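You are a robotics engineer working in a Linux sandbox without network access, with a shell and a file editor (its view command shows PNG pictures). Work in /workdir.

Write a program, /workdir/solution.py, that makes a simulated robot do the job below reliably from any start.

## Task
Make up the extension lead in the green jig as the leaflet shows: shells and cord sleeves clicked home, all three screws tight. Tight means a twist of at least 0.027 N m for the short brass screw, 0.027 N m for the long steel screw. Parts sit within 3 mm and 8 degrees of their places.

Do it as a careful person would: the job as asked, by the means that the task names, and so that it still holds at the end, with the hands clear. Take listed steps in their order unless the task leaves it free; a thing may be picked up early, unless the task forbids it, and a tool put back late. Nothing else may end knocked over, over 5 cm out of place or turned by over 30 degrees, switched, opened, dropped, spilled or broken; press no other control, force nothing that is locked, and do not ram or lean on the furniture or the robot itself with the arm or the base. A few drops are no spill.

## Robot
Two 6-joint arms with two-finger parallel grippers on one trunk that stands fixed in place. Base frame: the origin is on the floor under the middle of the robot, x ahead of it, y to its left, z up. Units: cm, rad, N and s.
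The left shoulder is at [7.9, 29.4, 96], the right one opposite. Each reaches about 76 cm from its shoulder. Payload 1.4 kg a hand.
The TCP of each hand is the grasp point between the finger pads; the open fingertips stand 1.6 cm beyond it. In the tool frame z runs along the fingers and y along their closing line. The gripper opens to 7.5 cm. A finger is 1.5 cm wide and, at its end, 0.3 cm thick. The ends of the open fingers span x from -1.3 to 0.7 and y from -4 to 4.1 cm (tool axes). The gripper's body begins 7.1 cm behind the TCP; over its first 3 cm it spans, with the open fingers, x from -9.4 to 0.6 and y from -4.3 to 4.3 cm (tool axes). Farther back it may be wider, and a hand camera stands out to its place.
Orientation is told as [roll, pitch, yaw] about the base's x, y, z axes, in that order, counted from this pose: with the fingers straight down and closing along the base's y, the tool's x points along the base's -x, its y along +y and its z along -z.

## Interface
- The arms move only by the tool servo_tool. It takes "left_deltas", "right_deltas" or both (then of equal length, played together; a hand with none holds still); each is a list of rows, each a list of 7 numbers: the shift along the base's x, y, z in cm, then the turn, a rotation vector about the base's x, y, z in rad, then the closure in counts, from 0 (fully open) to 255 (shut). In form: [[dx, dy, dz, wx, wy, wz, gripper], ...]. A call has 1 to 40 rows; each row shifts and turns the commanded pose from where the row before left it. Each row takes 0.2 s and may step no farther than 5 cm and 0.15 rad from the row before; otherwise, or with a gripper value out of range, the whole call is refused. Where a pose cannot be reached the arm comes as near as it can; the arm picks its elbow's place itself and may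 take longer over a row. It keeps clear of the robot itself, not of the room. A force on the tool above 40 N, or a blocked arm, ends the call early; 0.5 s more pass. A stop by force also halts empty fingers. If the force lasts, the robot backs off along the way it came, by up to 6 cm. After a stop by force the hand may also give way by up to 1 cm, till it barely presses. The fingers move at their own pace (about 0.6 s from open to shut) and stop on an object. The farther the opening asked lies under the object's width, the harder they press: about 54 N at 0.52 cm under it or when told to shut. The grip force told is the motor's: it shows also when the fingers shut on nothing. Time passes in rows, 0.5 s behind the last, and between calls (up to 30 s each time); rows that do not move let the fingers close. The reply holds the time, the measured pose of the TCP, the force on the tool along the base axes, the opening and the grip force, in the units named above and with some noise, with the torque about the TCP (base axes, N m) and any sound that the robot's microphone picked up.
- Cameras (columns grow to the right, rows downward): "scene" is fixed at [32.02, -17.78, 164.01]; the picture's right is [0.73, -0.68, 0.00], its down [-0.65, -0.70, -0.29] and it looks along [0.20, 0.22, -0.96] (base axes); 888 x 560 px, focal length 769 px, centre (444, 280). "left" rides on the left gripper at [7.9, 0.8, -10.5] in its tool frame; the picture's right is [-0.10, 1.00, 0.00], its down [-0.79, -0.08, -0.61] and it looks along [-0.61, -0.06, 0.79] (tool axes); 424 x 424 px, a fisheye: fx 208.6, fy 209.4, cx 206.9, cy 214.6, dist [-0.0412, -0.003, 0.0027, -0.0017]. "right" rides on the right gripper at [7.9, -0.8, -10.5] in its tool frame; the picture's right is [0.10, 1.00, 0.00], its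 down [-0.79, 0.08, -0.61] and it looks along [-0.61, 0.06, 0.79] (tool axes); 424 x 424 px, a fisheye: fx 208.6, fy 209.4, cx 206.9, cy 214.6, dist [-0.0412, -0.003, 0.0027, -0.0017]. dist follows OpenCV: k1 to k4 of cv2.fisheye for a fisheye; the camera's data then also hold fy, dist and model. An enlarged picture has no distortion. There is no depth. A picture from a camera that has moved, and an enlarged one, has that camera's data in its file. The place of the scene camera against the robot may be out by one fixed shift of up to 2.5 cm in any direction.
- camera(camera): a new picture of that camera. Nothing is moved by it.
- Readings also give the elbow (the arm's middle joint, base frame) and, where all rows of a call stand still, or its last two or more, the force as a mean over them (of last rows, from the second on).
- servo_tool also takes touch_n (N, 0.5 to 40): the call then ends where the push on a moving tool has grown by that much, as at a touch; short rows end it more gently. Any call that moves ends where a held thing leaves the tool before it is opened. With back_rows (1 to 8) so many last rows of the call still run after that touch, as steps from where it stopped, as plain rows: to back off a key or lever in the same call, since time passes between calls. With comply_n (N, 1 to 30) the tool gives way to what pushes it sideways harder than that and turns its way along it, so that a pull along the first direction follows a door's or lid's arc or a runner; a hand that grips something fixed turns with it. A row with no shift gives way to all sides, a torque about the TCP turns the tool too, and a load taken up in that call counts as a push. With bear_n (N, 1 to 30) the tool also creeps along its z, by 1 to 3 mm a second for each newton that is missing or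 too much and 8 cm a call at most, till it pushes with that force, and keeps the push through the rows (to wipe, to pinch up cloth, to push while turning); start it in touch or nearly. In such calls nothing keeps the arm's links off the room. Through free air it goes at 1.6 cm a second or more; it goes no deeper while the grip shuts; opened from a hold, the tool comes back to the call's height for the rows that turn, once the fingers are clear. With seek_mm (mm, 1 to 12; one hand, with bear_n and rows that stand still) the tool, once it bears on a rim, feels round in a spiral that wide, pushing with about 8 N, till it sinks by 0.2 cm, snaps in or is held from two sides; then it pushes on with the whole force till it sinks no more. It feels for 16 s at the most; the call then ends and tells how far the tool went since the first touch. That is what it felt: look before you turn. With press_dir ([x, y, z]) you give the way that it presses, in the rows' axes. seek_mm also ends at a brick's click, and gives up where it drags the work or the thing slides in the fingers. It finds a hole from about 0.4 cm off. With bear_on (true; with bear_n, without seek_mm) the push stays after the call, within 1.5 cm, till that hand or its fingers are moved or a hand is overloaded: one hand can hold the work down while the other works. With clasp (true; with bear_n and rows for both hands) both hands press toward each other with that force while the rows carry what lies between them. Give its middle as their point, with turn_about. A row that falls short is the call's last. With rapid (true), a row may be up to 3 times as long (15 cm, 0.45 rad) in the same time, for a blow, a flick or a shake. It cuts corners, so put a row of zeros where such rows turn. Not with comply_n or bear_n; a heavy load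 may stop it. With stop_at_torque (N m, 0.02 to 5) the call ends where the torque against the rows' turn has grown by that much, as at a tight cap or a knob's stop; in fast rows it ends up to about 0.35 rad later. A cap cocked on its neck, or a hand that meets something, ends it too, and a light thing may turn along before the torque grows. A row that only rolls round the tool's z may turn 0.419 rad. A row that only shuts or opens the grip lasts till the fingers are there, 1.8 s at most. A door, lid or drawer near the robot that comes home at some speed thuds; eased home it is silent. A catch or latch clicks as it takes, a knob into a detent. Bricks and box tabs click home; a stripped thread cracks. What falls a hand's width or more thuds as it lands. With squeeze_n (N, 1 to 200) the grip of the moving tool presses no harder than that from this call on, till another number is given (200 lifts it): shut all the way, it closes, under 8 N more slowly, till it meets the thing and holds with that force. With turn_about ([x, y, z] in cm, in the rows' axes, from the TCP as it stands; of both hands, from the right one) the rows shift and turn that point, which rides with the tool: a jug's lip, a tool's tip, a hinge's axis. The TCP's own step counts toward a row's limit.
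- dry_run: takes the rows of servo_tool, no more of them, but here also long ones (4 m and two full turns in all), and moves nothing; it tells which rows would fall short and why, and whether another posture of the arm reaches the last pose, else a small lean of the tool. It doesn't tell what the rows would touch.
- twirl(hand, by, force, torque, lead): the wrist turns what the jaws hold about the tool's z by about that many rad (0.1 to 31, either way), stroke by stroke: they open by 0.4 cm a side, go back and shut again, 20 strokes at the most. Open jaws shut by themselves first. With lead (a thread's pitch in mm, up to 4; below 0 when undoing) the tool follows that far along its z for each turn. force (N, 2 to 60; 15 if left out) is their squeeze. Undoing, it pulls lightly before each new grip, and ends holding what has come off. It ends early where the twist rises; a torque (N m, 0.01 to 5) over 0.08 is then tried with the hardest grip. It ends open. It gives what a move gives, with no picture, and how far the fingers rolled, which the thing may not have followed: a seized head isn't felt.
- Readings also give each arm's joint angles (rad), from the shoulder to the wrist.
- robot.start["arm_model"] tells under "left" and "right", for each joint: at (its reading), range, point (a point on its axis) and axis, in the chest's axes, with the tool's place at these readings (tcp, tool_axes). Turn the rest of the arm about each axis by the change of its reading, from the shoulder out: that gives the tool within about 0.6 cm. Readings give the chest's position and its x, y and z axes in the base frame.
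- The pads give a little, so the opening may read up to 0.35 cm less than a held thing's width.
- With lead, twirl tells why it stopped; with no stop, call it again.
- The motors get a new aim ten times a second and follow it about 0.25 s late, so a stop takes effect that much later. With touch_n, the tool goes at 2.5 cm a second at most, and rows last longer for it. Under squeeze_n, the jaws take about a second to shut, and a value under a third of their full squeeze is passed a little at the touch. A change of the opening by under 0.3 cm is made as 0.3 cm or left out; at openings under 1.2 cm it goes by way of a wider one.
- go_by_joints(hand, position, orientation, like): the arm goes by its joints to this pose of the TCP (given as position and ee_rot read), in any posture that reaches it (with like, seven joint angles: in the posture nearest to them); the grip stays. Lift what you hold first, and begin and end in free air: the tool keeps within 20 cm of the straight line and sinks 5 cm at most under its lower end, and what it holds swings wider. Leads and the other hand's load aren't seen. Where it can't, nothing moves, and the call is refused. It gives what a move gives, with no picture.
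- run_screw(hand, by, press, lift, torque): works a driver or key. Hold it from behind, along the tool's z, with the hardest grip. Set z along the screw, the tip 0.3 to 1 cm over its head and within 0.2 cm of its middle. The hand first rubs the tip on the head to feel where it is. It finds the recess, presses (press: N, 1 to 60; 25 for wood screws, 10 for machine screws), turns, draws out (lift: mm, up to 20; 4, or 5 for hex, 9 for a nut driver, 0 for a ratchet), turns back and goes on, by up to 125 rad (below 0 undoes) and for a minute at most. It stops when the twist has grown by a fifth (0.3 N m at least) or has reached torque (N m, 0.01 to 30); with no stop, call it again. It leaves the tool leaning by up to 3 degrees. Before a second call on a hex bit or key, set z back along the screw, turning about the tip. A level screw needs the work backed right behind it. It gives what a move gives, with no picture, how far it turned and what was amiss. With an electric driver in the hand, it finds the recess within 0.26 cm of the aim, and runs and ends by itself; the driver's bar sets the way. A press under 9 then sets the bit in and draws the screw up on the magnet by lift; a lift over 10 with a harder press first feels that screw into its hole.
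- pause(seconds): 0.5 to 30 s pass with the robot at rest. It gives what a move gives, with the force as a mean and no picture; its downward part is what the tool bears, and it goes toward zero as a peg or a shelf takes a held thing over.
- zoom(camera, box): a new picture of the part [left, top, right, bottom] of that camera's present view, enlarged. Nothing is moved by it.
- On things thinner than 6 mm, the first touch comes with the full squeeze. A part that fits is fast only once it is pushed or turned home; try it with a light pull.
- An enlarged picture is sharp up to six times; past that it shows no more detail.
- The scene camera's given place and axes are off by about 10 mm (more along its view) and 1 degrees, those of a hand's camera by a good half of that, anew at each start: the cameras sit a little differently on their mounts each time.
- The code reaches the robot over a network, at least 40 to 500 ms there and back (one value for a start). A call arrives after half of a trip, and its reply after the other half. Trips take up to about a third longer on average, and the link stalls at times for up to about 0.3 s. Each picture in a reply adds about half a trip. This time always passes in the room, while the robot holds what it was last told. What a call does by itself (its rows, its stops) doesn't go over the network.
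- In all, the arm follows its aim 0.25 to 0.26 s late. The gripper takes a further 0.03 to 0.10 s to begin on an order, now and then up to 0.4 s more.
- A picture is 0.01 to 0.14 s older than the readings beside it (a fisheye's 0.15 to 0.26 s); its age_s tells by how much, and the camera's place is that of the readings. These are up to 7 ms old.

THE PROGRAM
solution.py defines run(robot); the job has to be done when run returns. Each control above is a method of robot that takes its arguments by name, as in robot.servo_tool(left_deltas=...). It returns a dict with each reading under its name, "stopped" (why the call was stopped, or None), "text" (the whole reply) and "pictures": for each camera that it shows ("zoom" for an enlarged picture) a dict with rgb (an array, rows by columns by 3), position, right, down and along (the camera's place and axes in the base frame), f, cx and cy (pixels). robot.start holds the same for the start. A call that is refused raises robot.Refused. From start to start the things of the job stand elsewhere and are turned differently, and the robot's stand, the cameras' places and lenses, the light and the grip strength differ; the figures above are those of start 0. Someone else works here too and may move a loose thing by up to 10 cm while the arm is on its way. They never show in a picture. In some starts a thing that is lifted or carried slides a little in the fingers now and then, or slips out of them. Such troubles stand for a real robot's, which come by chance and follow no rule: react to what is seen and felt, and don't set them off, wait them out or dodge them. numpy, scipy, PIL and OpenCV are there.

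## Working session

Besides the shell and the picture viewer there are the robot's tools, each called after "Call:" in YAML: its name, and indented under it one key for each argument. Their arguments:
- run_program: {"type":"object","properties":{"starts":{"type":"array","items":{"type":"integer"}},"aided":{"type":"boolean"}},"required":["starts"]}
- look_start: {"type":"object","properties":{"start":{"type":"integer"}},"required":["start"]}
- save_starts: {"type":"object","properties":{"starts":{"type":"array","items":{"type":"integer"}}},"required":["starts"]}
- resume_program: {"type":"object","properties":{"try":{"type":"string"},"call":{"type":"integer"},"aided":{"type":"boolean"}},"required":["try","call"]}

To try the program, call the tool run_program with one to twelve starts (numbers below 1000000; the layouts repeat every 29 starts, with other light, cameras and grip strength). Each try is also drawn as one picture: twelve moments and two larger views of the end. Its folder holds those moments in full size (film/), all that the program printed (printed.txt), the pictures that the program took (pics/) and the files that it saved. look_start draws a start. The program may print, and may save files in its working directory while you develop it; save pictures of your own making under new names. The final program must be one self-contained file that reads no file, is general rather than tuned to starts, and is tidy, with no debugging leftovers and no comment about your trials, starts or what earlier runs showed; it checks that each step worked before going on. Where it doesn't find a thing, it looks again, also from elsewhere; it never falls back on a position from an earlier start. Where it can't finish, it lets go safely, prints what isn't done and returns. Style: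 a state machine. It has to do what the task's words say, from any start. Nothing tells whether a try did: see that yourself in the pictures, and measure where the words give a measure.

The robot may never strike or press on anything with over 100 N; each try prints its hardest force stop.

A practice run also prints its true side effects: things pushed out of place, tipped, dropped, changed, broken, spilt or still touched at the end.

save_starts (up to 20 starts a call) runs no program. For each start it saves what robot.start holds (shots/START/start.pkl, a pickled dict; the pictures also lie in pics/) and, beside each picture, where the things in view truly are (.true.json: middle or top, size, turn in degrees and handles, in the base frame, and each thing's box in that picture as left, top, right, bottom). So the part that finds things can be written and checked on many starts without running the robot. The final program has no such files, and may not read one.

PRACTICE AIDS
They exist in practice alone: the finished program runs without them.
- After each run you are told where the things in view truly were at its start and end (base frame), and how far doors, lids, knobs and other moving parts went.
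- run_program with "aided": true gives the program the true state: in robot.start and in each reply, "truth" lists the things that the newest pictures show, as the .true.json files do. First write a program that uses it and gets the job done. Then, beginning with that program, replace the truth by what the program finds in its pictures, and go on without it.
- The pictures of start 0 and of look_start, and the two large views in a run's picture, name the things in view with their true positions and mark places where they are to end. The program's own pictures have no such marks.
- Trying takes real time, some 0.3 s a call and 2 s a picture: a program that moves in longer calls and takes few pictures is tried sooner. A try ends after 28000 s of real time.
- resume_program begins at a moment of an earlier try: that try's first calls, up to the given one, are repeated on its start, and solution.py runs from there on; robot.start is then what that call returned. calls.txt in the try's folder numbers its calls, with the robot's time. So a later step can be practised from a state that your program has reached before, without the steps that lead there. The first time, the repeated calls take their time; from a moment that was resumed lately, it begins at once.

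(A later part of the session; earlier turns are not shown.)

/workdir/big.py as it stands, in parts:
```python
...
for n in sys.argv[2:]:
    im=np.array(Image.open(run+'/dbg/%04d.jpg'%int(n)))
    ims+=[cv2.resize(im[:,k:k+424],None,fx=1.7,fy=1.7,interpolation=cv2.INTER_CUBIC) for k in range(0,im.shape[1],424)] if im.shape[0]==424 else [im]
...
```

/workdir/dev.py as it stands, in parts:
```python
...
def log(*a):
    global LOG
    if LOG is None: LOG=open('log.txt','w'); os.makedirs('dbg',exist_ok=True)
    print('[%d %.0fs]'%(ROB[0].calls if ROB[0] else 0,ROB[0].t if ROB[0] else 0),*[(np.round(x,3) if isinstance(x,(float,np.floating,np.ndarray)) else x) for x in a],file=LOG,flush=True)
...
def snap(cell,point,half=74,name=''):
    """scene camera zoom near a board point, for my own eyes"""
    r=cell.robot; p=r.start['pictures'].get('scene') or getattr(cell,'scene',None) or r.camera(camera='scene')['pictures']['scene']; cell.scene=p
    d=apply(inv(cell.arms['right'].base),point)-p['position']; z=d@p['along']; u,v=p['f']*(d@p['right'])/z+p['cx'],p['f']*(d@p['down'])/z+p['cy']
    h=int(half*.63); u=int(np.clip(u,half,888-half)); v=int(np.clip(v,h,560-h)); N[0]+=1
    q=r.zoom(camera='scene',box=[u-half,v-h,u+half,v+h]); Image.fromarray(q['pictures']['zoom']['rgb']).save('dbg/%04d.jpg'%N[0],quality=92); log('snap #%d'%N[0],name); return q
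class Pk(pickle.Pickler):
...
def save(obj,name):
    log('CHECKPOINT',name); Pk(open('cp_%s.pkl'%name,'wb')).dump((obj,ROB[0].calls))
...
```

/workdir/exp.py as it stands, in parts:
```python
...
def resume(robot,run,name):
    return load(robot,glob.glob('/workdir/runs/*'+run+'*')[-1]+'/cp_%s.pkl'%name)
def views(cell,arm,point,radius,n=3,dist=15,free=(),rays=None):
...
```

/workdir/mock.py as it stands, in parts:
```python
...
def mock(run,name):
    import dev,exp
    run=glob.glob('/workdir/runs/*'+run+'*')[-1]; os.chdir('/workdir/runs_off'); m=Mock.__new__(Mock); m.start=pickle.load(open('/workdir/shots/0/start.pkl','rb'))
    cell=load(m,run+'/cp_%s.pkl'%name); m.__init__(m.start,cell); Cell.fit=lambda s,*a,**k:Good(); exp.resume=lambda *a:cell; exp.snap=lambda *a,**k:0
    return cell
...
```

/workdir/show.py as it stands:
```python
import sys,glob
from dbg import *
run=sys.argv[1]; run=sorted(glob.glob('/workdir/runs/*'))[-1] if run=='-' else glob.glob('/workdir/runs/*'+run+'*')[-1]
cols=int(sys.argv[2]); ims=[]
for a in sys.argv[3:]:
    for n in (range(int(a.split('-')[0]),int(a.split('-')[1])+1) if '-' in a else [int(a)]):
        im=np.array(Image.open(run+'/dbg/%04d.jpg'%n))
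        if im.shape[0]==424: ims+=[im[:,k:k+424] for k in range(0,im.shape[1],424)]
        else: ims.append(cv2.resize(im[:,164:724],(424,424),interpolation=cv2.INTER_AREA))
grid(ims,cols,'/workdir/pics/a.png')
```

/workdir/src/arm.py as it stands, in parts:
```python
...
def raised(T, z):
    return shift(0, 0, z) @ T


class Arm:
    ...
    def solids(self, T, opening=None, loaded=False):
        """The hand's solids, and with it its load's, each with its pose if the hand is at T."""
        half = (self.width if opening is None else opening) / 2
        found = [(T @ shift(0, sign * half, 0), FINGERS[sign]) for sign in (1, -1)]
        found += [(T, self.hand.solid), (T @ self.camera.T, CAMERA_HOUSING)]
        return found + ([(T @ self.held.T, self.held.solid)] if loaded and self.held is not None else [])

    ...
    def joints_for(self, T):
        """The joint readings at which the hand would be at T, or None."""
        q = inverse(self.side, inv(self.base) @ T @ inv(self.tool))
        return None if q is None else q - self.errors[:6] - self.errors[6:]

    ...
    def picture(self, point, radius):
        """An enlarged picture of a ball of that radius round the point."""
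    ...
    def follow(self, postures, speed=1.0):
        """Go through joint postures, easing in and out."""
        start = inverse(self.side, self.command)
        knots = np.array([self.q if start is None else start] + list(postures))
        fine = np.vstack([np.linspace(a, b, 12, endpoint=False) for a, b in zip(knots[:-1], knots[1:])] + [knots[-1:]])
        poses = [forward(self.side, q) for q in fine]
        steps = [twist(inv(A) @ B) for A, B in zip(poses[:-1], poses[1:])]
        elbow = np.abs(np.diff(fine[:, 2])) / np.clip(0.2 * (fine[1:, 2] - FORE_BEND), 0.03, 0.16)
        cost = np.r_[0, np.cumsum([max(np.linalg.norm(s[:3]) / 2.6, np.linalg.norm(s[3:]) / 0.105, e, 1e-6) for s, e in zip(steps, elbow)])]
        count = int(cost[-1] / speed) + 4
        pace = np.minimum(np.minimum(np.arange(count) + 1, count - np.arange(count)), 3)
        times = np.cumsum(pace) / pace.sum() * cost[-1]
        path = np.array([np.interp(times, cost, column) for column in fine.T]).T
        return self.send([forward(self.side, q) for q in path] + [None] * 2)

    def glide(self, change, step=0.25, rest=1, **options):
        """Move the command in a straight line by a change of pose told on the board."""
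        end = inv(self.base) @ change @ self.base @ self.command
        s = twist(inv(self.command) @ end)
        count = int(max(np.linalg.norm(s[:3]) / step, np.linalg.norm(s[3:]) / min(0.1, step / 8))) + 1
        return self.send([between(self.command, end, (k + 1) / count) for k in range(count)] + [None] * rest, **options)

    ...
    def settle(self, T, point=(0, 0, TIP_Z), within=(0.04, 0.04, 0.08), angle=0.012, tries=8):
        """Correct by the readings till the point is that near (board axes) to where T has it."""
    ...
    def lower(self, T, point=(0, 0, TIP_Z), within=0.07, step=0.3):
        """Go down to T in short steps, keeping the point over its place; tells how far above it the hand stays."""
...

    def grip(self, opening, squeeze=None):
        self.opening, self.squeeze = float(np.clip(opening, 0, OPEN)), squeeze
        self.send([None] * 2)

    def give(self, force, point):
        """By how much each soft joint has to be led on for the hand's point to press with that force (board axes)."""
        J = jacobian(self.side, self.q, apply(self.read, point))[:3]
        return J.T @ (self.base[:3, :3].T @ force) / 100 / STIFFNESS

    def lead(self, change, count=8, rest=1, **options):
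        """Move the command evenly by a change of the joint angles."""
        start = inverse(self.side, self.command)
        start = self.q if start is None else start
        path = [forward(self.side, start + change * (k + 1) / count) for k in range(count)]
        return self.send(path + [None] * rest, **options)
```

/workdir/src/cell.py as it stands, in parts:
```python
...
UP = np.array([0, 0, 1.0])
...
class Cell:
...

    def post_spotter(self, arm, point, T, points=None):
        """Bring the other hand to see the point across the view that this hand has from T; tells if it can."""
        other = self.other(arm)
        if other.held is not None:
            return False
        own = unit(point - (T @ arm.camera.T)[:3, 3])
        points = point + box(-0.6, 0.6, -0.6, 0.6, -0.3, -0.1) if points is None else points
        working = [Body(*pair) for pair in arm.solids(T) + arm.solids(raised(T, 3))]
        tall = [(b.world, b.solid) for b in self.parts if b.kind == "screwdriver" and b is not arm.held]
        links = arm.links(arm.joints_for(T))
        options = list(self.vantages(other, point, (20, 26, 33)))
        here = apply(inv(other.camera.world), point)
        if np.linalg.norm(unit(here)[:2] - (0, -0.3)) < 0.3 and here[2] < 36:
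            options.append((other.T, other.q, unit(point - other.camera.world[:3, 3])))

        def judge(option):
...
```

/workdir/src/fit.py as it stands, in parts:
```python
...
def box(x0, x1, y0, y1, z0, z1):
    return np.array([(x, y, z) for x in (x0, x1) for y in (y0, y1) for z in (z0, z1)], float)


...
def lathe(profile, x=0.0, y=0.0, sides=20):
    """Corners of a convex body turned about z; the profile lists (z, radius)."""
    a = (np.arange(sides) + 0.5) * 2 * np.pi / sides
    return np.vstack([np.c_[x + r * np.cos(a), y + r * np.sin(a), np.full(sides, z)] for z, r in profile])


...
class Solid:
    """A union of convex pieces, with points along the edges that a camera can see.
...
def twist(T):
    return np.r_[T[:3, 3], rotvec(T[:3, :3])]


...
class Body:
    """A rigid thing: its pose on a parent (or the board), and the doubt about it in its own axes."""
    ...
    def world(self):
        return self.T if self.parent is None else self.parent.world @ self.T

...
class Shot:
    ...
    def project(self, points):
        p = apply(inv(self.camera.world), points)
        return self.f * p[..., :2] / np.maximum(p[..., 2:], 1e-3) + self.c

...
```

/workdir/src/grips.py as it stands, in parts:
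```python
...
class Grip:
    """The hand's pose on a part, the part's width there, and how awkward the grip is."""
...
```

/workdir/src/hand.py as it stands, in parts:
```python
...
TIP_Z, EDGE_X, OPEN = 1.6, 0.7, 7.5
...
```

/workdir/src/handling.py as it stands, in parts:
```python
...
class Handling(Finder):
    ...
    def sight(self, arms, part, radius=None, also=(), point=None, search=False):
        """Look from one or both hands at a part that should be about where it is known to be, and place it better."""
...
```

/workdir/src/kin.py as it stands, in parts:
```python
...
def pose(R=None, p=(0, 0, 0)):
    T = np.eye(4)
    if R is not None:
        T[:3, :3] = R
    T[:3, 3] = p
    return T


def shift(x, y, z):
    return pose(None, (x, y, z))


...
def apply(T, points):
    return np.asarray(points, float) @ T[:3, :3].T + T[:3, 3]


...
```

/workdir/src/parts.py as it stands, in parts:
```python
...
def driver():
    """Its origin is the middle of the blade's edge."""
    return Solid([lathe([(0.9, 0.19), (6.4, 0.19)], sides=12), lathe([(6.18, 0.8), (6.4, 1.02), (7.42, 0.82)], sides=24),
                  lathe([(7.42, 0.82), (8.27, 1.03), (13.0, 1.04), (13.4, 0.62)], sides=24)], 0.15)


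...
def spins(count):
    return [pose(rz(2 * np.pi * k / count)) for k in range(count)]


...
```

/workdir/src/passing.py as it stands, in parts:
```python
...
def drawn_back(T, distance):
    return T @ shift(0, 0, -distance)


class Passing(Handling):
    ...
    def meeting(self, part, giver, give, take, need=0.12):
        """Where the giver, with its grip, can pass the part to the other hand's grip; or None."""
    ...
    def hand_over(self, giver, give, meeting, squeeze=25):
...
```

View /workdir/pics/a.png

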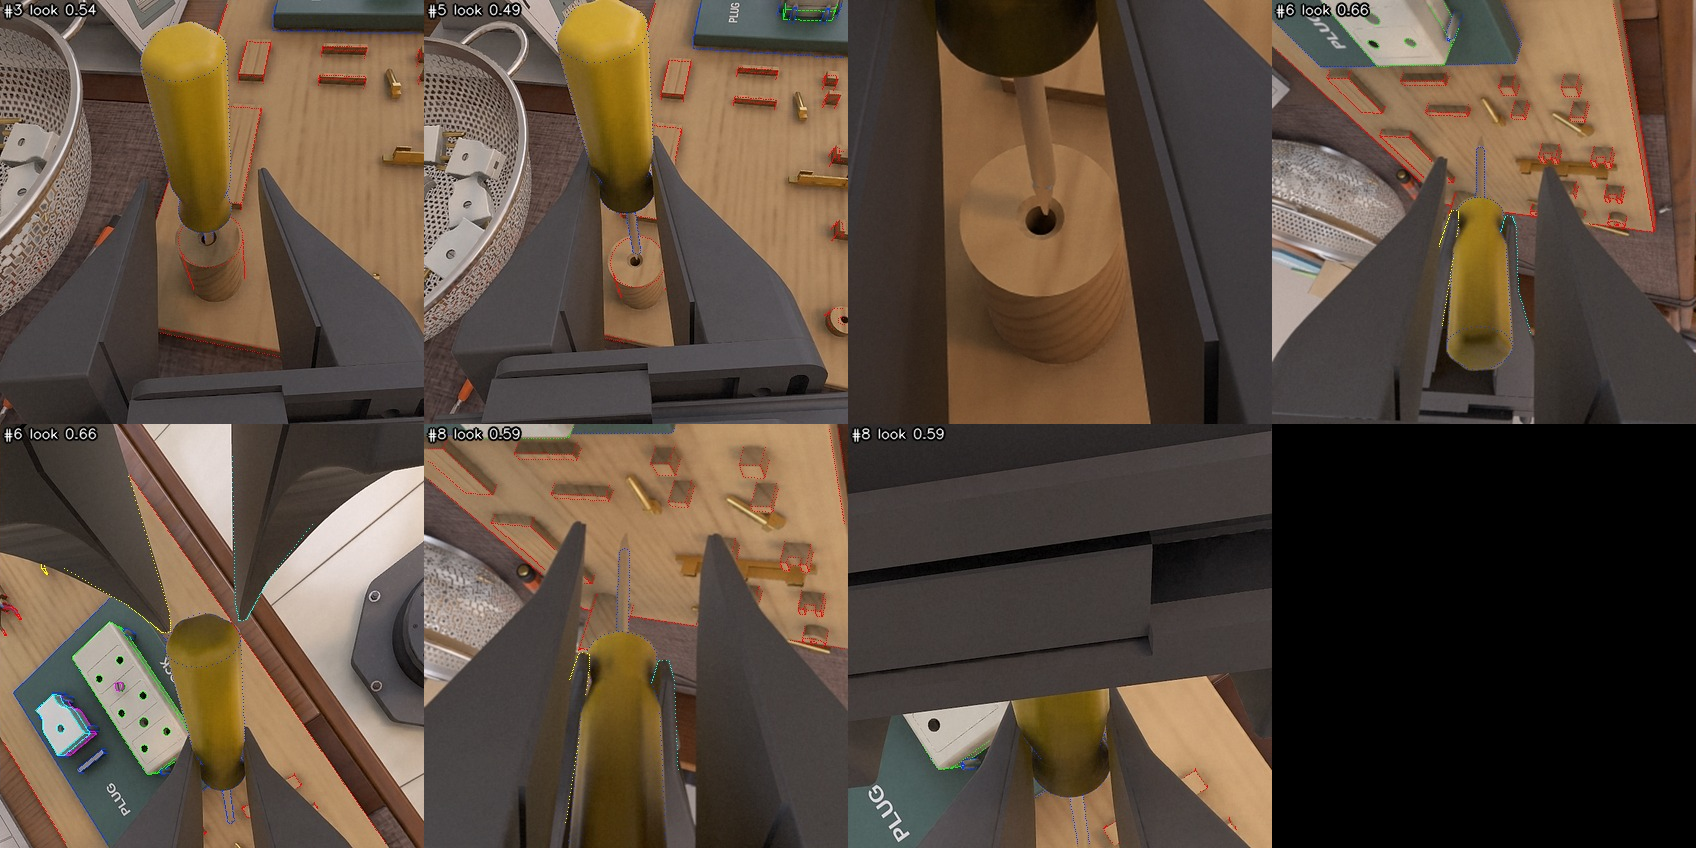

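```bash
cd /workdir; cat > t7.py <<'EOF'
from mock import *
cell=mock('038_start0','fetched'); L,R=cell.arms['left'],cell.arms['right']; d=cell.P['screwdriver']; give=Grip(inv(d.T),1.9)
for a in (0,.2,-.2):
    m=cell.meeting(d,L,give,Grip(pose(rz(np.pi+a))@WORKING_GRIP.T,1.66),.3)
    print(m.cost,tw(m.P),L.joints_for(m.P@give.T),R.joints_for(m.P@m.grip.T),R.joints_for(drawn_back(m.P@m.grip.T,4.5)))
print(np.degrees(R.errors[:6]),np.degrees(L.errors[:6]))
EOF
python3 t7.py; grep " r n" runs/038_start0/trace.txt | head -5 | cut -c1-210; tail -32 runs/038_start0/calls.txt | cut -c1-150 | head -5
```

```text
0.02387172889937572 [-10.58  -4.08   4.6   19.94  30.78 -22.84] [-0.352  0.967  1.178  0.907 -0.649  1.319] [0.626 0.571 1.859 0.079 0.079 0.59 ] [0.613 0.411 1.942 0.158 0.087 0.601]
0.2180764968456107 [-10.74  -4.47   4.49  19.94  30.78 -22.84] [-0.351  0.95   1.215  0.887 -0.649  1.319] [0.635 0.567 1.871 0.07  0.075 0.783] [0.622 0.407 1.954 0.15  0.082 0.793]
0.065575644417874 [-10.35  -3.71   4.67  19.94  30.78 -22.84] [-0.354  0.984  1.142  0.924 -0.649  1.321] [0.617 0.575 1.851 0.084 0.084 0.397] [0.603 0.416 1.933 0.163 0.093 0.409]
[ 0.048  1.11   0.818 -0.743  2.298 -5.601] [-0.155  0.413  0.247 -1.163  1.45   3.367]
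434 r n2  cmd   0.00   0.00   0.00 | got   0.06   0.15  -0.08 | lag  -0.22  -0.22   1.28 | F  -0.5   0.7  -0.2 | qlag   1.10   0.66  -4.96   6.20  -2.33  -0.67 | at  -0.74  -2.62   5.64 w2.77  
435 r n19 cmd  24.22 -17.07  13.97 | got  24.14 -16.94  13.63 | lag  -0.14  -0.35   1.62 | F  -0.4   1.6   0.5 | qlag   0.46   1.86  -5.87   7.08  -0.60  -1.07 | at  23.01 -18.40  19.57 w2.77  
437 r n18 cmd -25.68  10.27 -10.62 | got -25.31   9.83 -10.58 | lag  -0.51   0.08   1.58 | F   0.6  -1.1   0.7 | qlag   1.35  -0.49  -4.94   7.46  -2.41  -0.43 | at  -1.73  -9.71   8.62 w2.77  
438 r n7  cmd  -0.55   0.15   1.36 | got  -0.66   0.20   1.09 | lag  -0.40   0.03   1.86 | F   0.1  -0.2  -0.1 | qlag   1.44  -0.38  -5.63   8.26  -2.98  -0.99 | at  -2.40  -9.48   9.66 w2.77  
441 r n8  cmd  -1.09   0.86  -1.37 | got  -1.02   0.90  -1.07 | lag  -0.48   0.06   1.58 | F   0.6  -0.4  -0.4 | qlag   1.49   0.00  -5.49   7.72  -3.14  -1.21 | at  -3.30  -8.64   8.53 w2.77  
431 827.0 s servo_tool
432 827.2 s zoom
433 827.5 s zoom
434 829.4 s servo_tool
435 834.1 s servo_tool
```

```bash
cd /workdir; grep " r n" runs/037_start0/trace.txt | awk '{print}' | cut -c1-215 | awk 'NR<=4 || /n[0-9][0-9]/' | head -14; grep -v "^\[.*look" runs/037_start0/log.txt | cut -c1-170 | head -20
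```

```text
295 r n2  cmd   0.00   0.00   0.00 | got  -0.12  -0.12  -0.34 | lag  -0.51  -0.12   1.85 | F  -0.3   1.3  -0.1 | qlag  -0.13   3.42  -9.12   5.66   3.21   0.17 | at  -2.01   6.60  22.10 w7.50  
297 r n16 cmd  -1.13 -12.98 -13.88 | got  -1.00 -12.83 -14.03 | lag  -0.64  -0.28   1.99 | F  -0.4   1.7  -0.7 | qlag   0.06  -0.89  -1.85   3.07   3.20   0.87 | at  -3.05  -6.87   8.46 w7.50  
301 r n19 cmd  27.46 -11.98  11.02 | got  26.90 -12.03  11.38 | lag  -0.10  -0.21   1.66 | F  -0.4   1.0  -0.1 | qlag   0.52   1.92  -5.99   6.89  -0.65  -0.50 | at  22.99 -18.49  19.56 w7.50  
303 r n23 cmd -15.29  12.03 -10.27 | got -14.91  11.91 -10.02 | lag  -0.48  -0.09   1.42 | F   0.2  -1.1   0.4 | qlag   1.59  -2.06  -1.26   2.12  -2.56  -1.99 | at   8.69  -7.53   9.66 w7.50  
348 r n31 cmd -12.16  -0.51  -1.10 | got -12.09  -0.52  -1.11 | lag  -0.48  -0.10   1.44 | F   0.2   0.4  -0.1 | qlag  -0.09   0.14  -2.63   3.66   2.81   0.71 | at  -3.21  -7.52   8.75 w7.50  
353 r n19 cmd  27.41 -11.54  11.40 | got  27.17 -11.33  11.41 | lag  -0.16  -0.35   1.62 | F  -0.6   1.2   0.2 | qlag   0.76   1.75  -5.75   6.95  -0.93  -0.74 | at  23.01 -18.36  19.61 w1.80  
355 r n22 cmd -25.51   9.55  -4.72 | got -25.09   9.55  -4.50 | lag  -0.58  -0.35   1.39 | F   0.4   1.0   0.8 | qlag  -0.27  -1.61  -1.38   2.88   3.47  -0.18 | at  -1.07  -9.60  15.48 w1.80  
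381 r n19 cmd   2.28  -0.19  -3.17 | got   2.15  -0.36  -2.97 | lag  -0.32  -0.02   1.59 | F   0.1  -2.3   0.1 | qlag   0.36   0.77  -6.33   8.78   0.44   1.88 | at  -3.25  -7.99  12.10 w0.47  
384 r n11 cmd   1.93   1.68  -2.78 | got   1.85   1.77  -2.53 | lag  -0.24  -0.11   1.34 | F  -0.3   1.0   0.1 | qlag   0.91  -0.56  -4.47   7.77  -1.68   1.24 | at  -1.38  -6.54   9.39 w0.47  
387 r n30 cmd   2.07   3.03  -3.67 | got   2.26   3.01  -3.75 | lag  -0.42  -0.10   1.42 | F   0.8  -1.9   0.1 | qlag  -0.41  -0.70  -1.41   2.18   2.49   0.24 | at   1.05  -2.61   5.25 w0.47  
413 r n18 cmd   0.97   1.67  -0.84 | got   0.85   1.90   0.20 | lag  -0.46  -0.15   1.17 | F   0.7  -0.8   0.7 | qlag  -0.24   1.73  -6.65   7.00   2.10  -0.10 | at   1.39  -1.05   5.46 w1.68  
415 r n23 cmd  -1.88  -0.90  -0.02 | got  -2.16  -0.92  -0.01 | lag  -0.20  -0.13   1.19 | F   0.9  -2.7   0.4 | qlag   1.07   0.85  -5.09   6.13  -2.38  -0.28 | at  -0.66  -2.68   5.68 w1.68  
[270 492s] route steel screw 4.264
[270 492s] plan 6.2s left tilt=[ 7. -0.] x=[-0.9  0.5] open=1.39 cost=0.13 gT=[ 1.54  0.   -1.37] 0.29
[273 517s] spotter inf
[293 542s] shut [-0.018  0.03   0.087  0.     0.005  0.002] 0.17 0.29 18.7
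[300 563s] in hand [-0.02  0.01 -0.    0.97  2.07 -0.58]
[300 563s] step lay 4.067
[300 563s] step 1.0s
[300 563s] left tilt=[ 9. -1.] x=[-0.5  0.8] open=1.39 cost=0.09 gT=[ 1.54 -0.01 -1.35] [ -8.05  -8.28   0.29  86.18 -49.76  93.84]
[302 578s] spotter 1.496
[316 596s] put (array([ 0.025, -0.01 , -0.13 ]), array([-0.001, -0.002, -0.   ])) [-0.9   -0.198  0.105]
[320 600s] seat steel screw [ 0.023  0.087 -0.032  0.01   0.015  0.031]
[320 600s] route steel screw 1.841
[320 600s] plan 1.4s left tilt=[-6. -2.] x=[ 0.5 -0.9] open=1.39 cost=0.20 gT=[ 1.56  0.   -1.47] 0.29
[322 612s] spotter 1.29
[344 636s] shut [-0.054  0.056 -0.025  0.     0.003 -0.001] 0.15 0.29 31.9
[351 656s] in hand [-0.16  0.03  0.02 -0.03  0.82  0.66]
[351 656s] step pass 1.294
[351 656s] step 2.3s
[376 709s] taken [-0.034  0.005  0.026 -0.002 -0.003 -0.   ] 0.47 0.54 17.0
[385 736s] in hand [ 0.04 -0.02 -0.01  0.02 -0.11 -0.08]
```

```bash
cd /workdir; python3 - <<'EOF'
s=open('src/arm.py').read()
s=s.replace('''        """Go through joint postures, easing in and out."""
''','''        """Go through joint postures, easing in and out."""
        lag = twist(inv(self.read) @ self.command)
        if np.linalg.norm(lag[:3]) > 1.6 or np.linalg.norm(lag[3:]) > 0.045:
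            self.command = self.read
''')
s=s.replace('''    def grip(self, opening, squeeze=None):''','''    def roll(self, angle, step=0.14, rest=1, **options):
        """Turn the last joint alone."""
        return self.lead(np.array([0, 0, 0, 0, 0, angle]), int(abs(angle) / step) + 1, rest, **options)

    def grip(self, opening, squeeze=None):''')
open('src/arm.py','w').write(s)
EOF
cat >> exp.py <<'EOF'
def keep(shot,name): N[0]+=1; Image.fromarray(shot.rgb).save('dbg/%04d.jpg'%N[0],quality=95); log('keep #%d'%N[0],name); Pk(open(name+'.pkl','wb')).dump([(dict(rgb=shot.rgb,f=shot.f,cx=shot.c[0]+.5,cy=shot.c[1]+.5),shot.camera.world,[],[])])
EOF
cat > solution.py <<'EOF'
import sys; sys.path.insert(0,'/workdir')
from exp import *
def run(robot):
    cell=resume(robot,'038_start0','fetched'); L,R=cell.arms['left'],cell.arms['right']
    s=cell.P['s1']; d=cell.P['screwdriver']; give=Grip(inv(d.T),1.9)
    m=cell.meeting(d,L,give,Grip(pose(rz(np.pi))@WORKING_GRIP.T,1.66),.3)
    cell.hand_over(L,give,m,200); log(R.width,R.grip_force); L.grip(OPEN)
    save(cell,'driver0')
    p=s.world[:3,3]+(0,0,1.5); P=pose(None,p)
    T=min((P@S@inv(d.T) for S in spins(36)),key=lambda T:abs(R.joints_for(T)[5]) if R.joints_for(T) is not None else 9)
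    log(R.joints_for(T)); cell.go(R,T); log(cell.post_spotter(R,p,T),L.camera.world[:3,3]-p)
    cell.sight([L,R],d,8,point=p+(0,0,4),search=True); log('in hand',tw(inv(d.T)),tw(d.T))
    R.roll(-1.9-R.q[5])
    for k in range(7):
        if k: R.roll(.6)
        log(R.q,d.world[:3,3],R.torque)
        keep(L.picture(d.world[:3,3],1),'blade%d'%k)
        if k%3==0: keep(R.picture(d.world[:3,3],1),'own%d'%k); cell.sight([L],d,7,point=p+(0,0,4)); log('in hand',tw(d.T))
    snap(cell,p)
    save(cell,'driver1')
EOF
python3 mock.py 1500
```

```text
[450 27s] taken [ 0.01   0.004 -0.037  0.     0.    -0.   ] 1.56 1.66 0.0
[452 32s] 1.56 0.0
[453 34s] CHECKPOINT driver0
[453 34s] [ 0.475  1.086  0.635  1.42  -0.022 -0.02 ]
[455 43s] spotter 0.97
[456 48s] True [-30.586   1.06   12.35 ]
[458 48s] in hand [   4.41   -0.      8.04 -180.      0.     -0.04] [ -4.41   0.     8.04 180.    -0.     0.04]
[459 52s] [ 0.475  1.087  0.633  1.421 -0.022 -1.9  ] [ 0.98  -2.692  5.303] [0. 0. 0.]
[460 52s] keep #1 blade0
[461 52s] keep #2 own0
[462 52s] in hand [ -4.41   0.     8.04 180.    -0.     0.04]
[463 54s] [ 0.476  1.088  0.631  1.422 -0.023 -1.3  ] [ 0.973 -2.651  5.307] [0. 0. 0.]
[464 54s] keep #3 blade1
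[465 56s] [ 0.476  1.087  0.632  1.422 -0.022 -0.7  ] [ 0.936 -2.614  5.305] [0. 0. 0.]
[466 56s] keep #4 blade2
[467 59s] [ 0.475  1.088  0.631  1.422 -0.022 -0.099] [ 0.882 -2.602  5.303] [0. 0. 0.]
[468 59s] keep #5 blade3
[469 59s] keep #6 own3
[470 59s] in hand [ -4.41   0.     8.04 180.    -0.     0.04]
[471 61s] [ 0.475  1.089  0.629  1.424 -0.021  0.501] [ 0.837 -2.62   5.307] [0. 0. 0.]
[472 61s] keep #7 blade4
[473 63s] [ 0.475  1.088  0.63   1.423 -0.022  1.101] [ 0.806 -2.656  5.307] [0. 0. 0.]
[474 63s] keep #8 blade5
[475 65s] [ 0.475  1.087  0.633  1.421 -0.022  1.701] [ 0.808 -2.701  5.306] [0. 0. 0.]
[476 65s] keep #9 blade6
[477 65s] keep #10 own6
[478 65s] in hand [ -4.41   0.     8.04 180.    -0.     0.04]
[478 65s] CHECKPOINT driver1
```

Call:
resume_program:
  try: "038_start0"
  call: 433

```text
start 0: the program ran to its end; ended at 923 s after 56 calls; force stops 0; side effects: el driver is still touched; picture: runs/039_start0/film.png
truly, at the start (base frame, cm): brass prong middle [51.5, 6.3, 73.3], turned 98.0 degrees; brass contact rail middle [49.3, 27.2, 72.2], turned 156.0 degrees; brass prong middle [46.6, 7.3, 73.3], turned 139.0 degrees; brass contact rail middle [48.4, 12.8, 73.5], turned 2.0 degrees; white lower shell middle [60.8, 4.5, 74.0], turned -90.0 degrees; cream lower shell middle [61.0, 13.5, 74.0], turned -90.0 degrees; white upper shell middle [54.6, 4.5, 74.0], turned -90.0 degrees; cream upper shell middle [54.3, 13.5, 73.6], turned -90.0 degrees; white cord sleeve middle [57.0, -21.1, 74.0], turned -90.0 degrees; black cord sleeve middle [51.2, -21.6, 74.0], turned -90.0 degrees; long steel screw middle [55.1, 21.5, 73.2], turned 63.0 degrees; long steel screw middle [42.3, 21.3, 72.2], turned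 157.0 degrees; yellow flat screwdriver middle [60.1, 21.8, 79.7], turned -90.0 degrees; green jig middle [53.8, -7.0, 74.4], turned -90.0 degrees; lead work board middle [53.8, -10.0, 74.6], turned -90.0 degrees; short grey cord middle [53.8, -34.6, 73.3]
truly, at the end (base frame, cm): brass prong middle [51.5, 6.3, 73.3], turned 98.0 degrees; brass contact rail middle [49.3, 27.2, 72.2], turned 156.0 degrees; brass prong middle [46.6, 7.3, 73.3], turned 139.0 degrees; brass contact rail middle [48.4, 12.8, 73.5], turned 2.0 degrees; white lower shell middle [57.0, -9.2, 74.8], turned -90.0 degrees; cream lower shell middle [51.2, -7.0, 74.9], turned -90.0 degrees; white upper shell middle [57.0, -9.2, 75.5], turned -90.0 degrees; cream upper shell middle [51.2, -7.0, 75.9], turned -90.0 degrees; white cord sleeve middle [57.0, -21.1, 74.0], turned -90.0 degrees; black cord sleeve middle [51.2, -21.6, 74.0], turned -90.0 degrees; long steel screw middle [42.3, 21.3, 72.2], turned 157.0 degrees; yellow flat screwdriver middle [50.8, -7.8, 84.8], turned -81.0 degrees; green jig middle [53.8, -7.0, 74.4], turned -90.0 degrees; lead work board middle [53.8, -10.0, 74.6], turned -90.0 degrees; extension lead leaflet middle [77.5, -10.8, 84.4], turned -90.0 degrees; short grey cord middle [53.8, -34.6, 73.3]
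```

```bash
cd /workdir; r=$(ls -d runs/* | tail -1); echo $r; cut -c1-200 $r/log.txt | grep -v keep
```

```text
runs/039_start0
[439 842s] look #1 r 0.64/0.66 u2=21 jig:0.67/1022(73) screwdriver:0.54/1112(55) f:0.56/143(11) f:0.58/152(13) f:0.52/298(17) f:0.55/302(19) | s:0.02,0.01,0.02,0.1,-0.2,0.2 h:-0.14,0.03,-0.05,-0.1,-0.
[443 854s] look #2 r 0.60/0.76 u2=13 jig:0.74/375(44) screwdriver:0.59/1111(63) f:0.51/127(9) f:0.60/158(14) | s:0.01,0.01,-0.02,0.0,0.0,0.0 h:-0.03,0.01,0.00,0.1,0.1,0.0 h:-0.07,0.02,-0.03,-0.1,-0.0,
[450 862s] look #3 r 0.58/0.63 u2=11 jig:0.66/225(24) screwdriver:0.57/826(49) f:0.57/145(12) f:0.59/198(16) | s:0.00,0.01,-0.01,0.0,0.0,-0.1 h:-0.01,0.01,0.00,0.1,0.0,0.0 h:0.04,-0.00,-0.01,-0.0,0.2,
[459 874s] taken [ 0.077  0.019  0.092 -0.003 -0.001 -0.001] 1.45 1.66 53.7
[461 878s] 1.45 53.7
[462 880s] CHECKPOINT driver0
[462 880s] [ 0.475  1.075  0.661  1.401 -0.021 -0.022]
[464 889s] spotter 0.969
[465 895s] True [-30.294   1.338  12.239]
[467 895s] look #4 l 0.66/0.69 u2=23 jig:0.62/1677(83) screwdriver:0.69/839(68) f:0.79/263(31) f:0.91/90(16) | s:0.03,0.00,0.03,-0.1,-0.2,-0.2 h:-0.05,-0.00,-0.09,-0.1,0.2,-0.1 h:0.04,0.20,-0.18,-0.2,
[467 895s] in hand [   4.47   -0.      7.86 -179.93   -0.38    0.4 ] [ -4.44  -0.01   7.88 179.93   0.38  -0.4 ]
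[468 904s] [ 0.473  1.052  0.725  1.364 -0.02  -1.908] [ 1.243 -3.007  4.826] [0.06  0.019 0.031]
[471 904s] look #7 l 0.67 u2=13 jig:0.70/502(40) screwdriver:0.63/425(30) f:0.59/336(24) f:0.91/319(44) | s:0.01,0.03,0.02,0.3,-0.1,0.0 h:-0.02,-0.00,-0.02,-0.0,0.0,-0.0 h:-0.02,-0.06,-0.09,0.0,-0.1,-
[471 904s] in hand [  -4.43   -0.04    7.86 -179.8    -0.33    0.54]
[472 908s] [ 0.475  1.058  0.71   1.369 -0.02  -1.311] [ 1.072 -2.818  4.976] [ 0.02  0.01 -0.02]
[474 910s] [ 0.477  1.049  0.733  1.355 -0.02  -0.706] [ 0.992 -2.916  4.83 ] [-0.02  -0.039 -0.041]
[476 912s] [ 0.472  1.055  0.712  1.368 -0.015 -0.104] [ 0.962 -2.699  5.061] [-0.08  -0.038 -0.031]
[479 912s] look #12 l 0.69 u2=13 jig:0.71/503(40) screwdriver:0.69/655(45) f:0.81/292(35) f:0.90/107(19) | s:0.00,-0.00,-0.00,-0.0,-0.1,0.0 h:-0.01,-0.00,-0.01,0.0,0.0,-0.0 h:0.04,0.18,-0.16,-0.2,-0.1
[479 912s] in hand [  -4.43   -0.04    7.87 -179.81   -0.27    0.65]
[480 916s] [ 0.473  1.061  0.692  1.378 -0.016  0.492] [ 0.8   -2.579  5.282] [-0.07  -0.019 -0.021]
[482 918s] [ 0.475  1.072  0.694  1.385 -0.016  1.091] [ 0.934 -3.112  4.664] [-0.04  -0.019 -0.021]
[484 920s] [ 0.475  1.077  0.669  1.4   -0.018  1.692] [ 0.841 -2.958  5.062] [ 0.02  -0.041  0.019]
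[487 920s] look #17 l 0.67 u2=8 jig:0.69/500(39) screwdriver:0.66/657(42) f:0.62/98(10) f:0.73/253(27) | s:-0.02,-0.02,0.01,-0.1,0.1,0.1 h:-0.00,-0.00,-0.01,0.0,0.0,-0.0 h:-0.00,-0.04,-0.09,0.1,-0.1,-
[487 920s] in hand [  -4.45   -0.02    7.86 -179.92   -0.08    0.48]
[489 920s] snap #18 
[489 920s] CHECKPOINT driver1
```

```bash
cd /workdir; python3 show.py - 4 4 5 6 8 9 10 13 14 15 16 18; tail -9 runs/039_start0/trace.txt | cut -c1-210
```

```text
464 r n17 cmd   7.12   0.32   4.88 | got   7.01   0.30   5.04 | lag   0.10   0.07   0.18 | F   0.8  -2.5  -0.9 | qlag   0.07   0.72  -1.74   1.27  -0.60  -0.18 | at   2.28  -6.86  11.41 w1.45  
465 l n22 cmd  21.65  17.12  -5.68 | got  21.47  16.93  -5.42 | lag  -0.28  -0.20   0.08 | F  -0.2  -1.7  -0.2 | qlag   0.24  -0.72   1.01  -0.16   0.09   0.08 | at -15.35  -1.81  15.12 w7.47  
468 r n15 cmd  -6.25   3.39   0.00 | got  -5.87   3.25  -0.29 | lag  -0.25   0.21   0.50 | F   2.3  -4.8  -1.6 | qlag   0.15   1.28  -3.58   2.07  -0.05   0.29 | at  -3.16  -3.11  11.13 w1.45  
472 r n6  cmd   1.10  -2.36  -0.07 | got   1.00  -2.25  -0.07 | lag  -0.06   0.08   0.38 | F   0.3  -0.4  -0.4 | qlag   0.04   0.93  -2.66   1.77  -0.04   0.46 | at  -2.50  -5.40  11.26 w1.45  
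474 r n6  cmd   2.24  -1.33  -0.01 | got   2.20  -1.51  -0.15 | lag  -0.02   0.26   0.53 | F  -2.9   6.1   0.3 | qlag  -0.10   1.44  -3.94   2.53  -0.03   0.22 | at  -0.47  -7.09  11.10 w1.45  
476 r n6  cmd   2.59   0.16   0.06 | got   2.65   0.33   0.28 | lag  -0.08   0.09   0.30 | F  -1.9   5.3   1.4 | qlag   0.17   1.09  -2.75   1.82  -0.33   0.12 | at   2.13  -7.00  11.31 w1.45  
480 r n6  cmd   2.04   1.60   0.10 | got   1.99   1.78   0.40 | lag  -0.01  -0.01   0.12 | F  -2.6   4.2   0.3 | qlag   0.14   0.77  -1.68   1.27  -0.26   0.32 | at   4.19  -5.53  11.50 w1.45  
482 r n6  cmd   0.78   2.48   0.12 | got   0.90   2.10  -0.45 | lag  -0.12   0.37   0.69 | F   0.2   0.6  -0.5 | qlag   0.04   0.20  -1.95   0.92  -0.26   0.39 | at   5.33  -3.57  10.94 w1.45  
484 r n6  cmd  -0.75   2.49   0.08 | got  -0.80   2.66   0.46 | lag  -0.07   0.20   0.32 | F  -0.1  -1.1   0.2 | qlag   0.02  -0.08  -0.51   0.10  -0.17   0.35 | at   4.78  -0.88  11.31 w1.45  
```

View /workdir/pics/a.png

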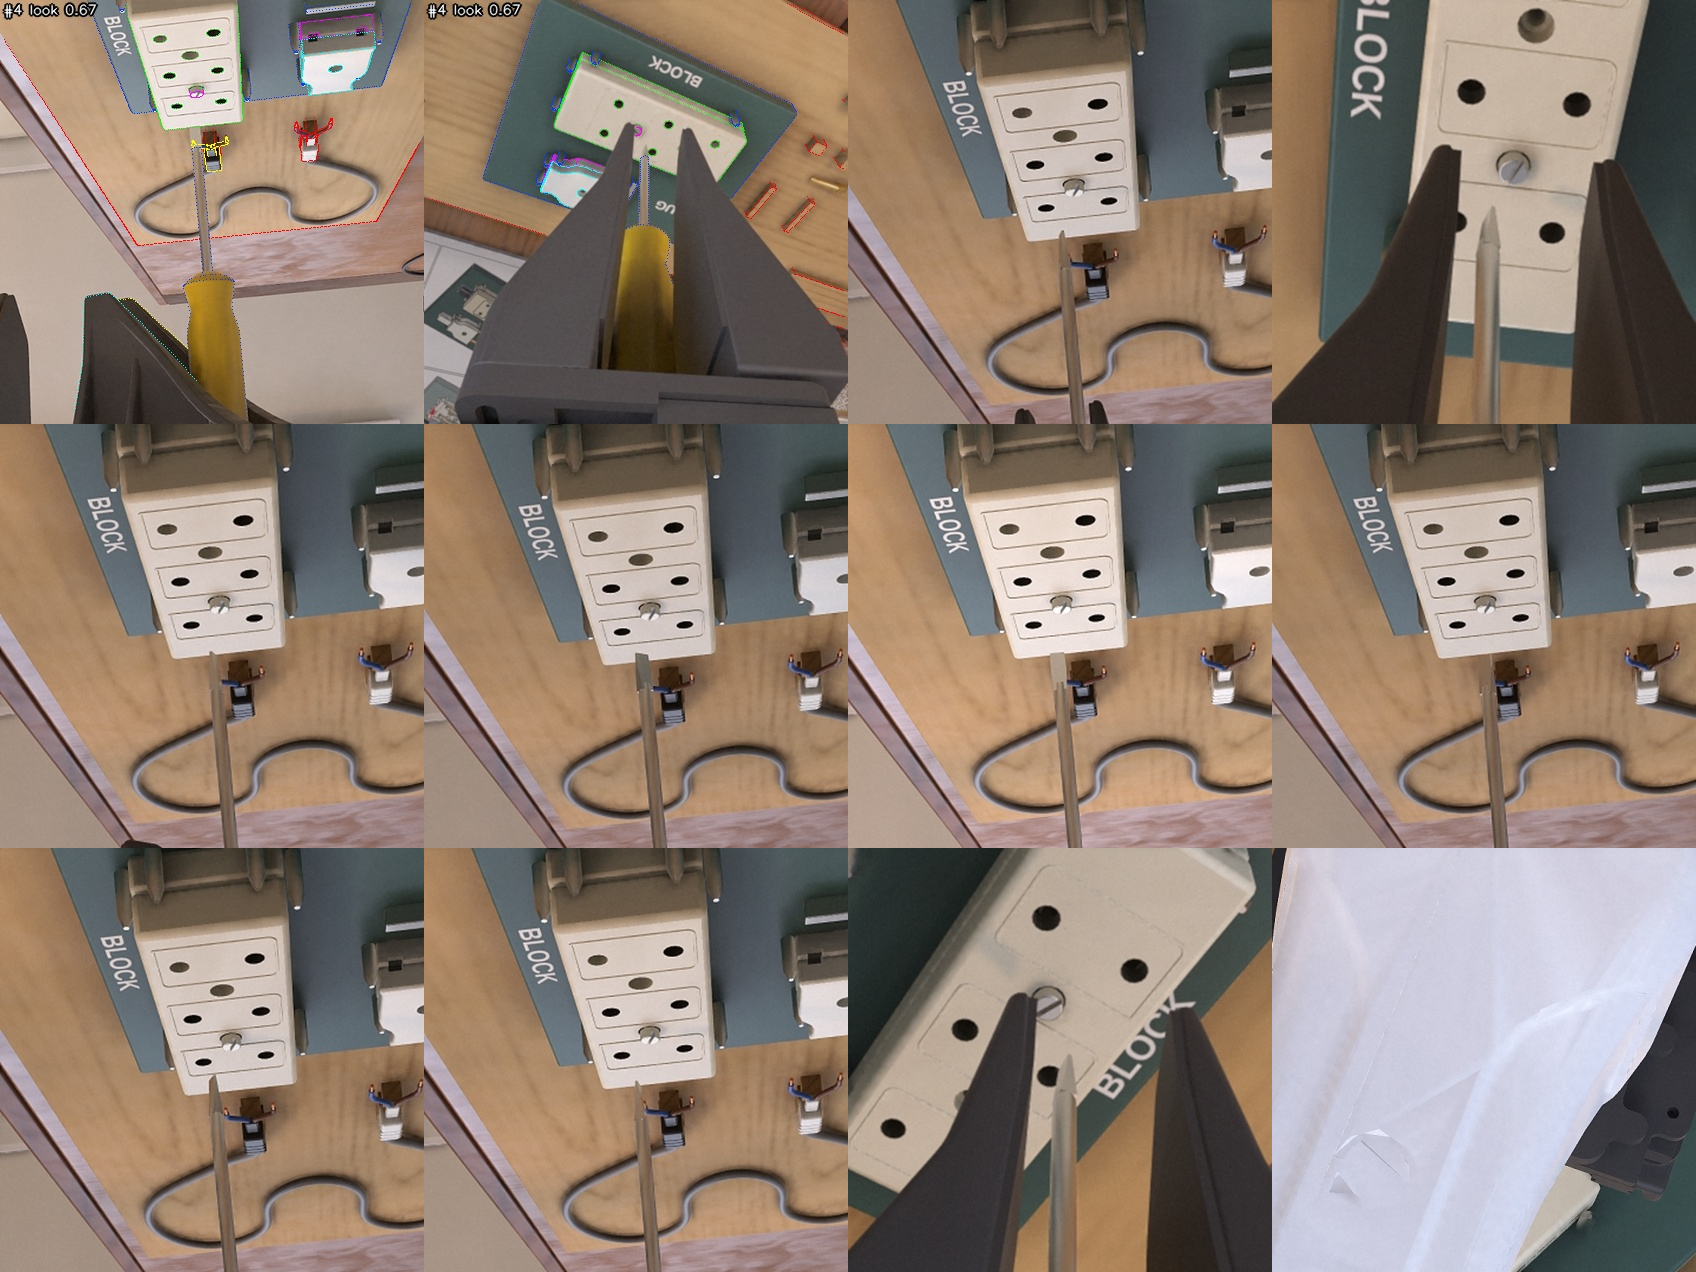

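```bash
cd /workdir; python3 - <<'EOF'
s=open('src/parts.py').read()
s=s.replace('''    return Solid([lathe([(0.9, 0.19), (6.4, 0.19)], sides=12),''','''    blade = np.vstack([box(-0.19, 0.19, -0.025, 0.025, 0, 0), box(-0.19, 0.19, -0.15, 0.15, 0.9, 0.9)])
    return Solid([blade, lathe([(0.85, 0.19), (6.4, 0.19)], sides=12),''').replace('''(7.42, 0.82)], sides=24),
                  lathe([(7.42, 0.82), (8.27, 1.03), (13.0, 1.04), (13.4, 0.62)], sides=24)], 0.15)''','''(7.42, 0.82)], sides=24),
                  lathe([(7.42, 0.82), (8.27, 1.03), (13.0, 1.04), (13.4, 0.62)], sides=24)], 0.1)''')
open('src/parts.py','w').write(s)
s=open('src/cell.py').read()
s=s.replace('''def post_spotter(self, arm, point, T, points=None):
        """Bring the other hand to see the point across the view that this hand has from T; tells if it can."""''','''def post_spotter(self, arm, point, T, points=None, sweep=()):
        """Bring the other hand to see the point across the view that this hand has from T, clear of the sweep's poses too."""''')
s=s.replace('''working = [Body(*pair) for pair in arm.solids(T) + arm.solids(raised(T, 3))]''','''working = [Body(*pair) for each in (T, raised(T, 3), *sweep) for pair in arm.solids(each)]''')
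open('src/cell.py','w').write(s)
EOF
cat > solution.py <<'EOF'
import sys; sys.path.insert(0,'/workdir')
from exp import *
def crop(shot,p,name,r=1.2):
    u=shot.project(apply(inv(shot.camera.world),p)[None])[0] if 0 else None
    keep(shot,name)
def run(robot):
    cell=resume(robot,'039_start0','driver1'); L,R=cell.arms['left'],cell.arms['right']
    s=cell.P['s1']; d=cell.P['screwdriver']; tip=d.T[:3,3]; p=s.world[:3,3].copy()
    def over(h): return shift(*(s.world[:3,3]+(0,0,h)-d.world[:3,3]))@R.T
    def upright(h):
        T=over(h); P=T@d.T; c=np.cross(P[:3,2],UP); return pose(rot(c),P[:3,3])@pose(None,-P[:3,3])@T
    R.roll(1.93-R.q[5])
    for k in range(3):
        R.settle(upright(.5),tip,within=(.1,.1,.15),angle=.02); cell.sight([R,L],d,3.5,also=[s],point=p+(0,0,1)); tip=d.T[:3,3]
        R.settle(upright(.3),tip,within=(.05,.05,.12),angle=.02); log('lower',R.lower(upright(-.1),tip,.05,.2),d.world[:3,3]-s.world[:3,3],R.force)
        led=R.give(-4*UP,tip); R.lead(led,4,2); log('pressed',d.world[:3,3]-s.world[:3,3],R.force)
        keep(R.picture(p,1),'r'); keep(L.picture(p,1),'l')
        for j in range(4):
            R.roll(-.95,.12,3); log('roll',R.q[5],d.world[:3,3]-s.world[:3,3],R.force,R.torque)
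            if k==0 or j==3: keep(R.picture(p,1),'r'); keep(L.picture(p,1),'l')
        R.lead(-led,3,0); R.glide(shift(0,0,.9)); R.roll(1.93-R.q[5])
        keep(R.picture(p,1),'r'); keep(L.picture(p,1),'l')
        if k==0: save(cell,'stroke1')
        break
EOF
sed -i '/^def crop/,+2d' solution.py; python3 mock.py 300
```

```text
7s] keep #6 l
[506 20s] roll -0.911 [ 0.557 -0.786 -1.583] [0. 0. 0.] [0. 0. 0.]
[507 20s] keep #7 r
[508 20s] keep #8 l
[509 23s] roll -1.861 [ 0.593 -0.883 -1.582] [0. 0. 0.] [0. 0. 0.]
[510 23s] keep #9 r
[511 23s] keep #10 l
[515 33s] keep #11 r
[516 33s] keep #12 l
[516 33s] CHECKPOINT stroke1
```

Call:
resume_program:
  try: "039_start0"
  call: 489
  aided: true

```text
start 0: the program ran to its end; ended at 970 s after 38 calls; force stops 0; side effects: el driver is still touched; picture: runs/040_start0/film.png
truly, at the start (base frame, cm): brass prong middle [51.5, 6.3, 73.3], turned 98.0 degrees; brass contact rail middle [49.3, 27.2, 72.2], turned 156.0 degrees; brass prong middle [46.6, 7.3, 73.3], turned 139.0 degrees; brass contact rail middle [48.4, 12.8, 73.5], turned 2.0 degrees; white lower shell middle [60.8, 4.5, 74.0], turned -90.0 degrees; cream lower shell middle [61.0, 13.5, 74.0], turned -90.0 degrees; white upper shell middle [54.6, 4.5, 74.0], turned -90.0 degrees; cream upper shell middle [54.3, 13.5, 73.6], turned -90.0 degrees; white cord sleeve middle [57.0, -21.1, 74.0], turned -90.0 degrees; black cord sleeve middle [51.2, -21.6, 74.0], turned -90.0 degrees; long steel screw middle [55.1, 21.5, 73.2], turned 63.0 degrees; long steel screw middle [42.3, 21.3, 72.2], turned 157.0 degrees; yellow flat screwdriver middle [60.1, 21.8, 79.7], turned -90.0 degrees; green jig middle [53.8, -7.0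, 74.4], turned -90.0 degrees; lead work board middle [53.8, -10.0, 74.6], turned -90.0 degrees; short grey cord middle [53.8, -34.6, 73.3]
truly, at the end (base frame, cm): brass prong middle [51.5, 6.3, 73.3], turned 98.0 degrees; brass contact rail middle [49.3, 27.2, 72.2], turned 156.0 degrees; brass prong middle [46.6, 7.3, 73.3], turned 139.0 degrees; brass contact rail middle [48.4, 12.8, 73.5], turned 2.0 degrees; white lower shell middle [57.0, -9.2, 74.8], turned -90.0 degrees; cream lower shell middle [51.2, -7.0, 74.9], turned -90.0 degrees; white upper shell middle [57.0, -9.2, 75.5], turned -90.0 degrees; cream upper shell middle [51.2, -7.0, 75.9], turned -90.0 degrees; white cord sleeve middle [57.0, -21.1, 74.0], turned -90.0 degrees; black cord sleeve middle [51.2, -21.6, 74.0], turned -90.0 degrees; long steel screw middle [51.2, -7.9, 75.9], turned -149.0 degrees; long steel screw middle [42.3, 21.3, 72.2], turned 157.0 degrees; yellow flat screwdriver middle [51.2, -7.9, 83.5], turned -69.0 degrees; green jig middle [53.8, -7.0, 74.4], turned -90.0 degrees; lead work board middle [53.8, -10.0, 74.6], turned -90.0 degrees; extension lead leaflet middle [77.5, -10.8, 84.4], turned -90.0 degrees
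```

```bash
cd /workdir; r=$(ls -d runs/* | tail -1); echo $r; cut -c1-200 $r/log.txt | grep -v keep; cat > crop.py <<'EOF'
import sys,glob
from dbg import *
run=sys.argv[1]; run=sorted(glob.glob('/workdir/runs/*'))[-1] if run=='-' else glob.glob('/workdir/runs/*'+run+'*')[-1]
cols=int(sys.argv[2]); h=int(sys.argv[3]); ims=[]
for a in sys.argv[4:]:
    a,_,st=a.partition(':')
    for n in (range(int(a.split('-')[0]),int(a.split('-')[1])+1,int(st or 1)) if '-' in a else [int(a)]):
        im=np.array(Image.open(run+'/dbg/%04d.jpg'%n))
        for k in range(0,im.shape[1],424):
            c=cv2.resize(im[212-h:212+h,k+212-h:k+212+h],(240,240),interpolation=cv2.INTER_CUBIC); cv2.putText(c,str(n),(3,14),0,.5,(255,0,0),1); ims.append(c)
ims+=[ims[0]*0]*(-len(ims)%cols)
Image.fromarray(np.vstack([np.hstack(ims[k:k+cols]) for k in range(0,len(ims),cols)])).save('/workdir/pics/a.png')
EOF
python3 crop.py - 6 70 2-12:2 3-13:2
```

```text
runs/040_start0
[494 927s] look #1 r 0.49/0.57 u2=20 jig:0.53/1441(55) screwdriver:0.52/1139(51) steel_screw:0.19/219(-3) | s:0.03,0.00,-0.00,0.1,-0.2,-0.1 s:0.02,0.01,0.03,-0.0,-0.0,0.0 h:-0.01,0.01,-0.01,-0.0,0.0,0
[507 943s] lower 0.053 [-0.024  0.018 -0.047] [-0.417 -0.66   2.381]
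[508 945s] pressed [-0.065 -0.061 -0.127] [-0.247 -0.104  5.868]
[511 949s] roll 0.99 [-0.086  0.066 -0.18 ] [ 0.945 -1.374  5.04 ] [0.022 0.219 0.026]
[514 952s] roll 0.037 [-0.016  0.134 -0.164] [ 0.893 -1.46   5.307] [0.231 0.118 0.004]
[517 956s] roll -0.909 [ 0.117  0.122 -0.166] [-0.647  0.973  6.145] [ 0.189 -0.132  0.007]
[520 959s] roll -1.859 [ 0.161 -0.034 -0.17 ] [-0.586  1.094  6.079] [ 0.027 -0.309 -0.068]
[527 969s] CHECKPOINT stroke1
```

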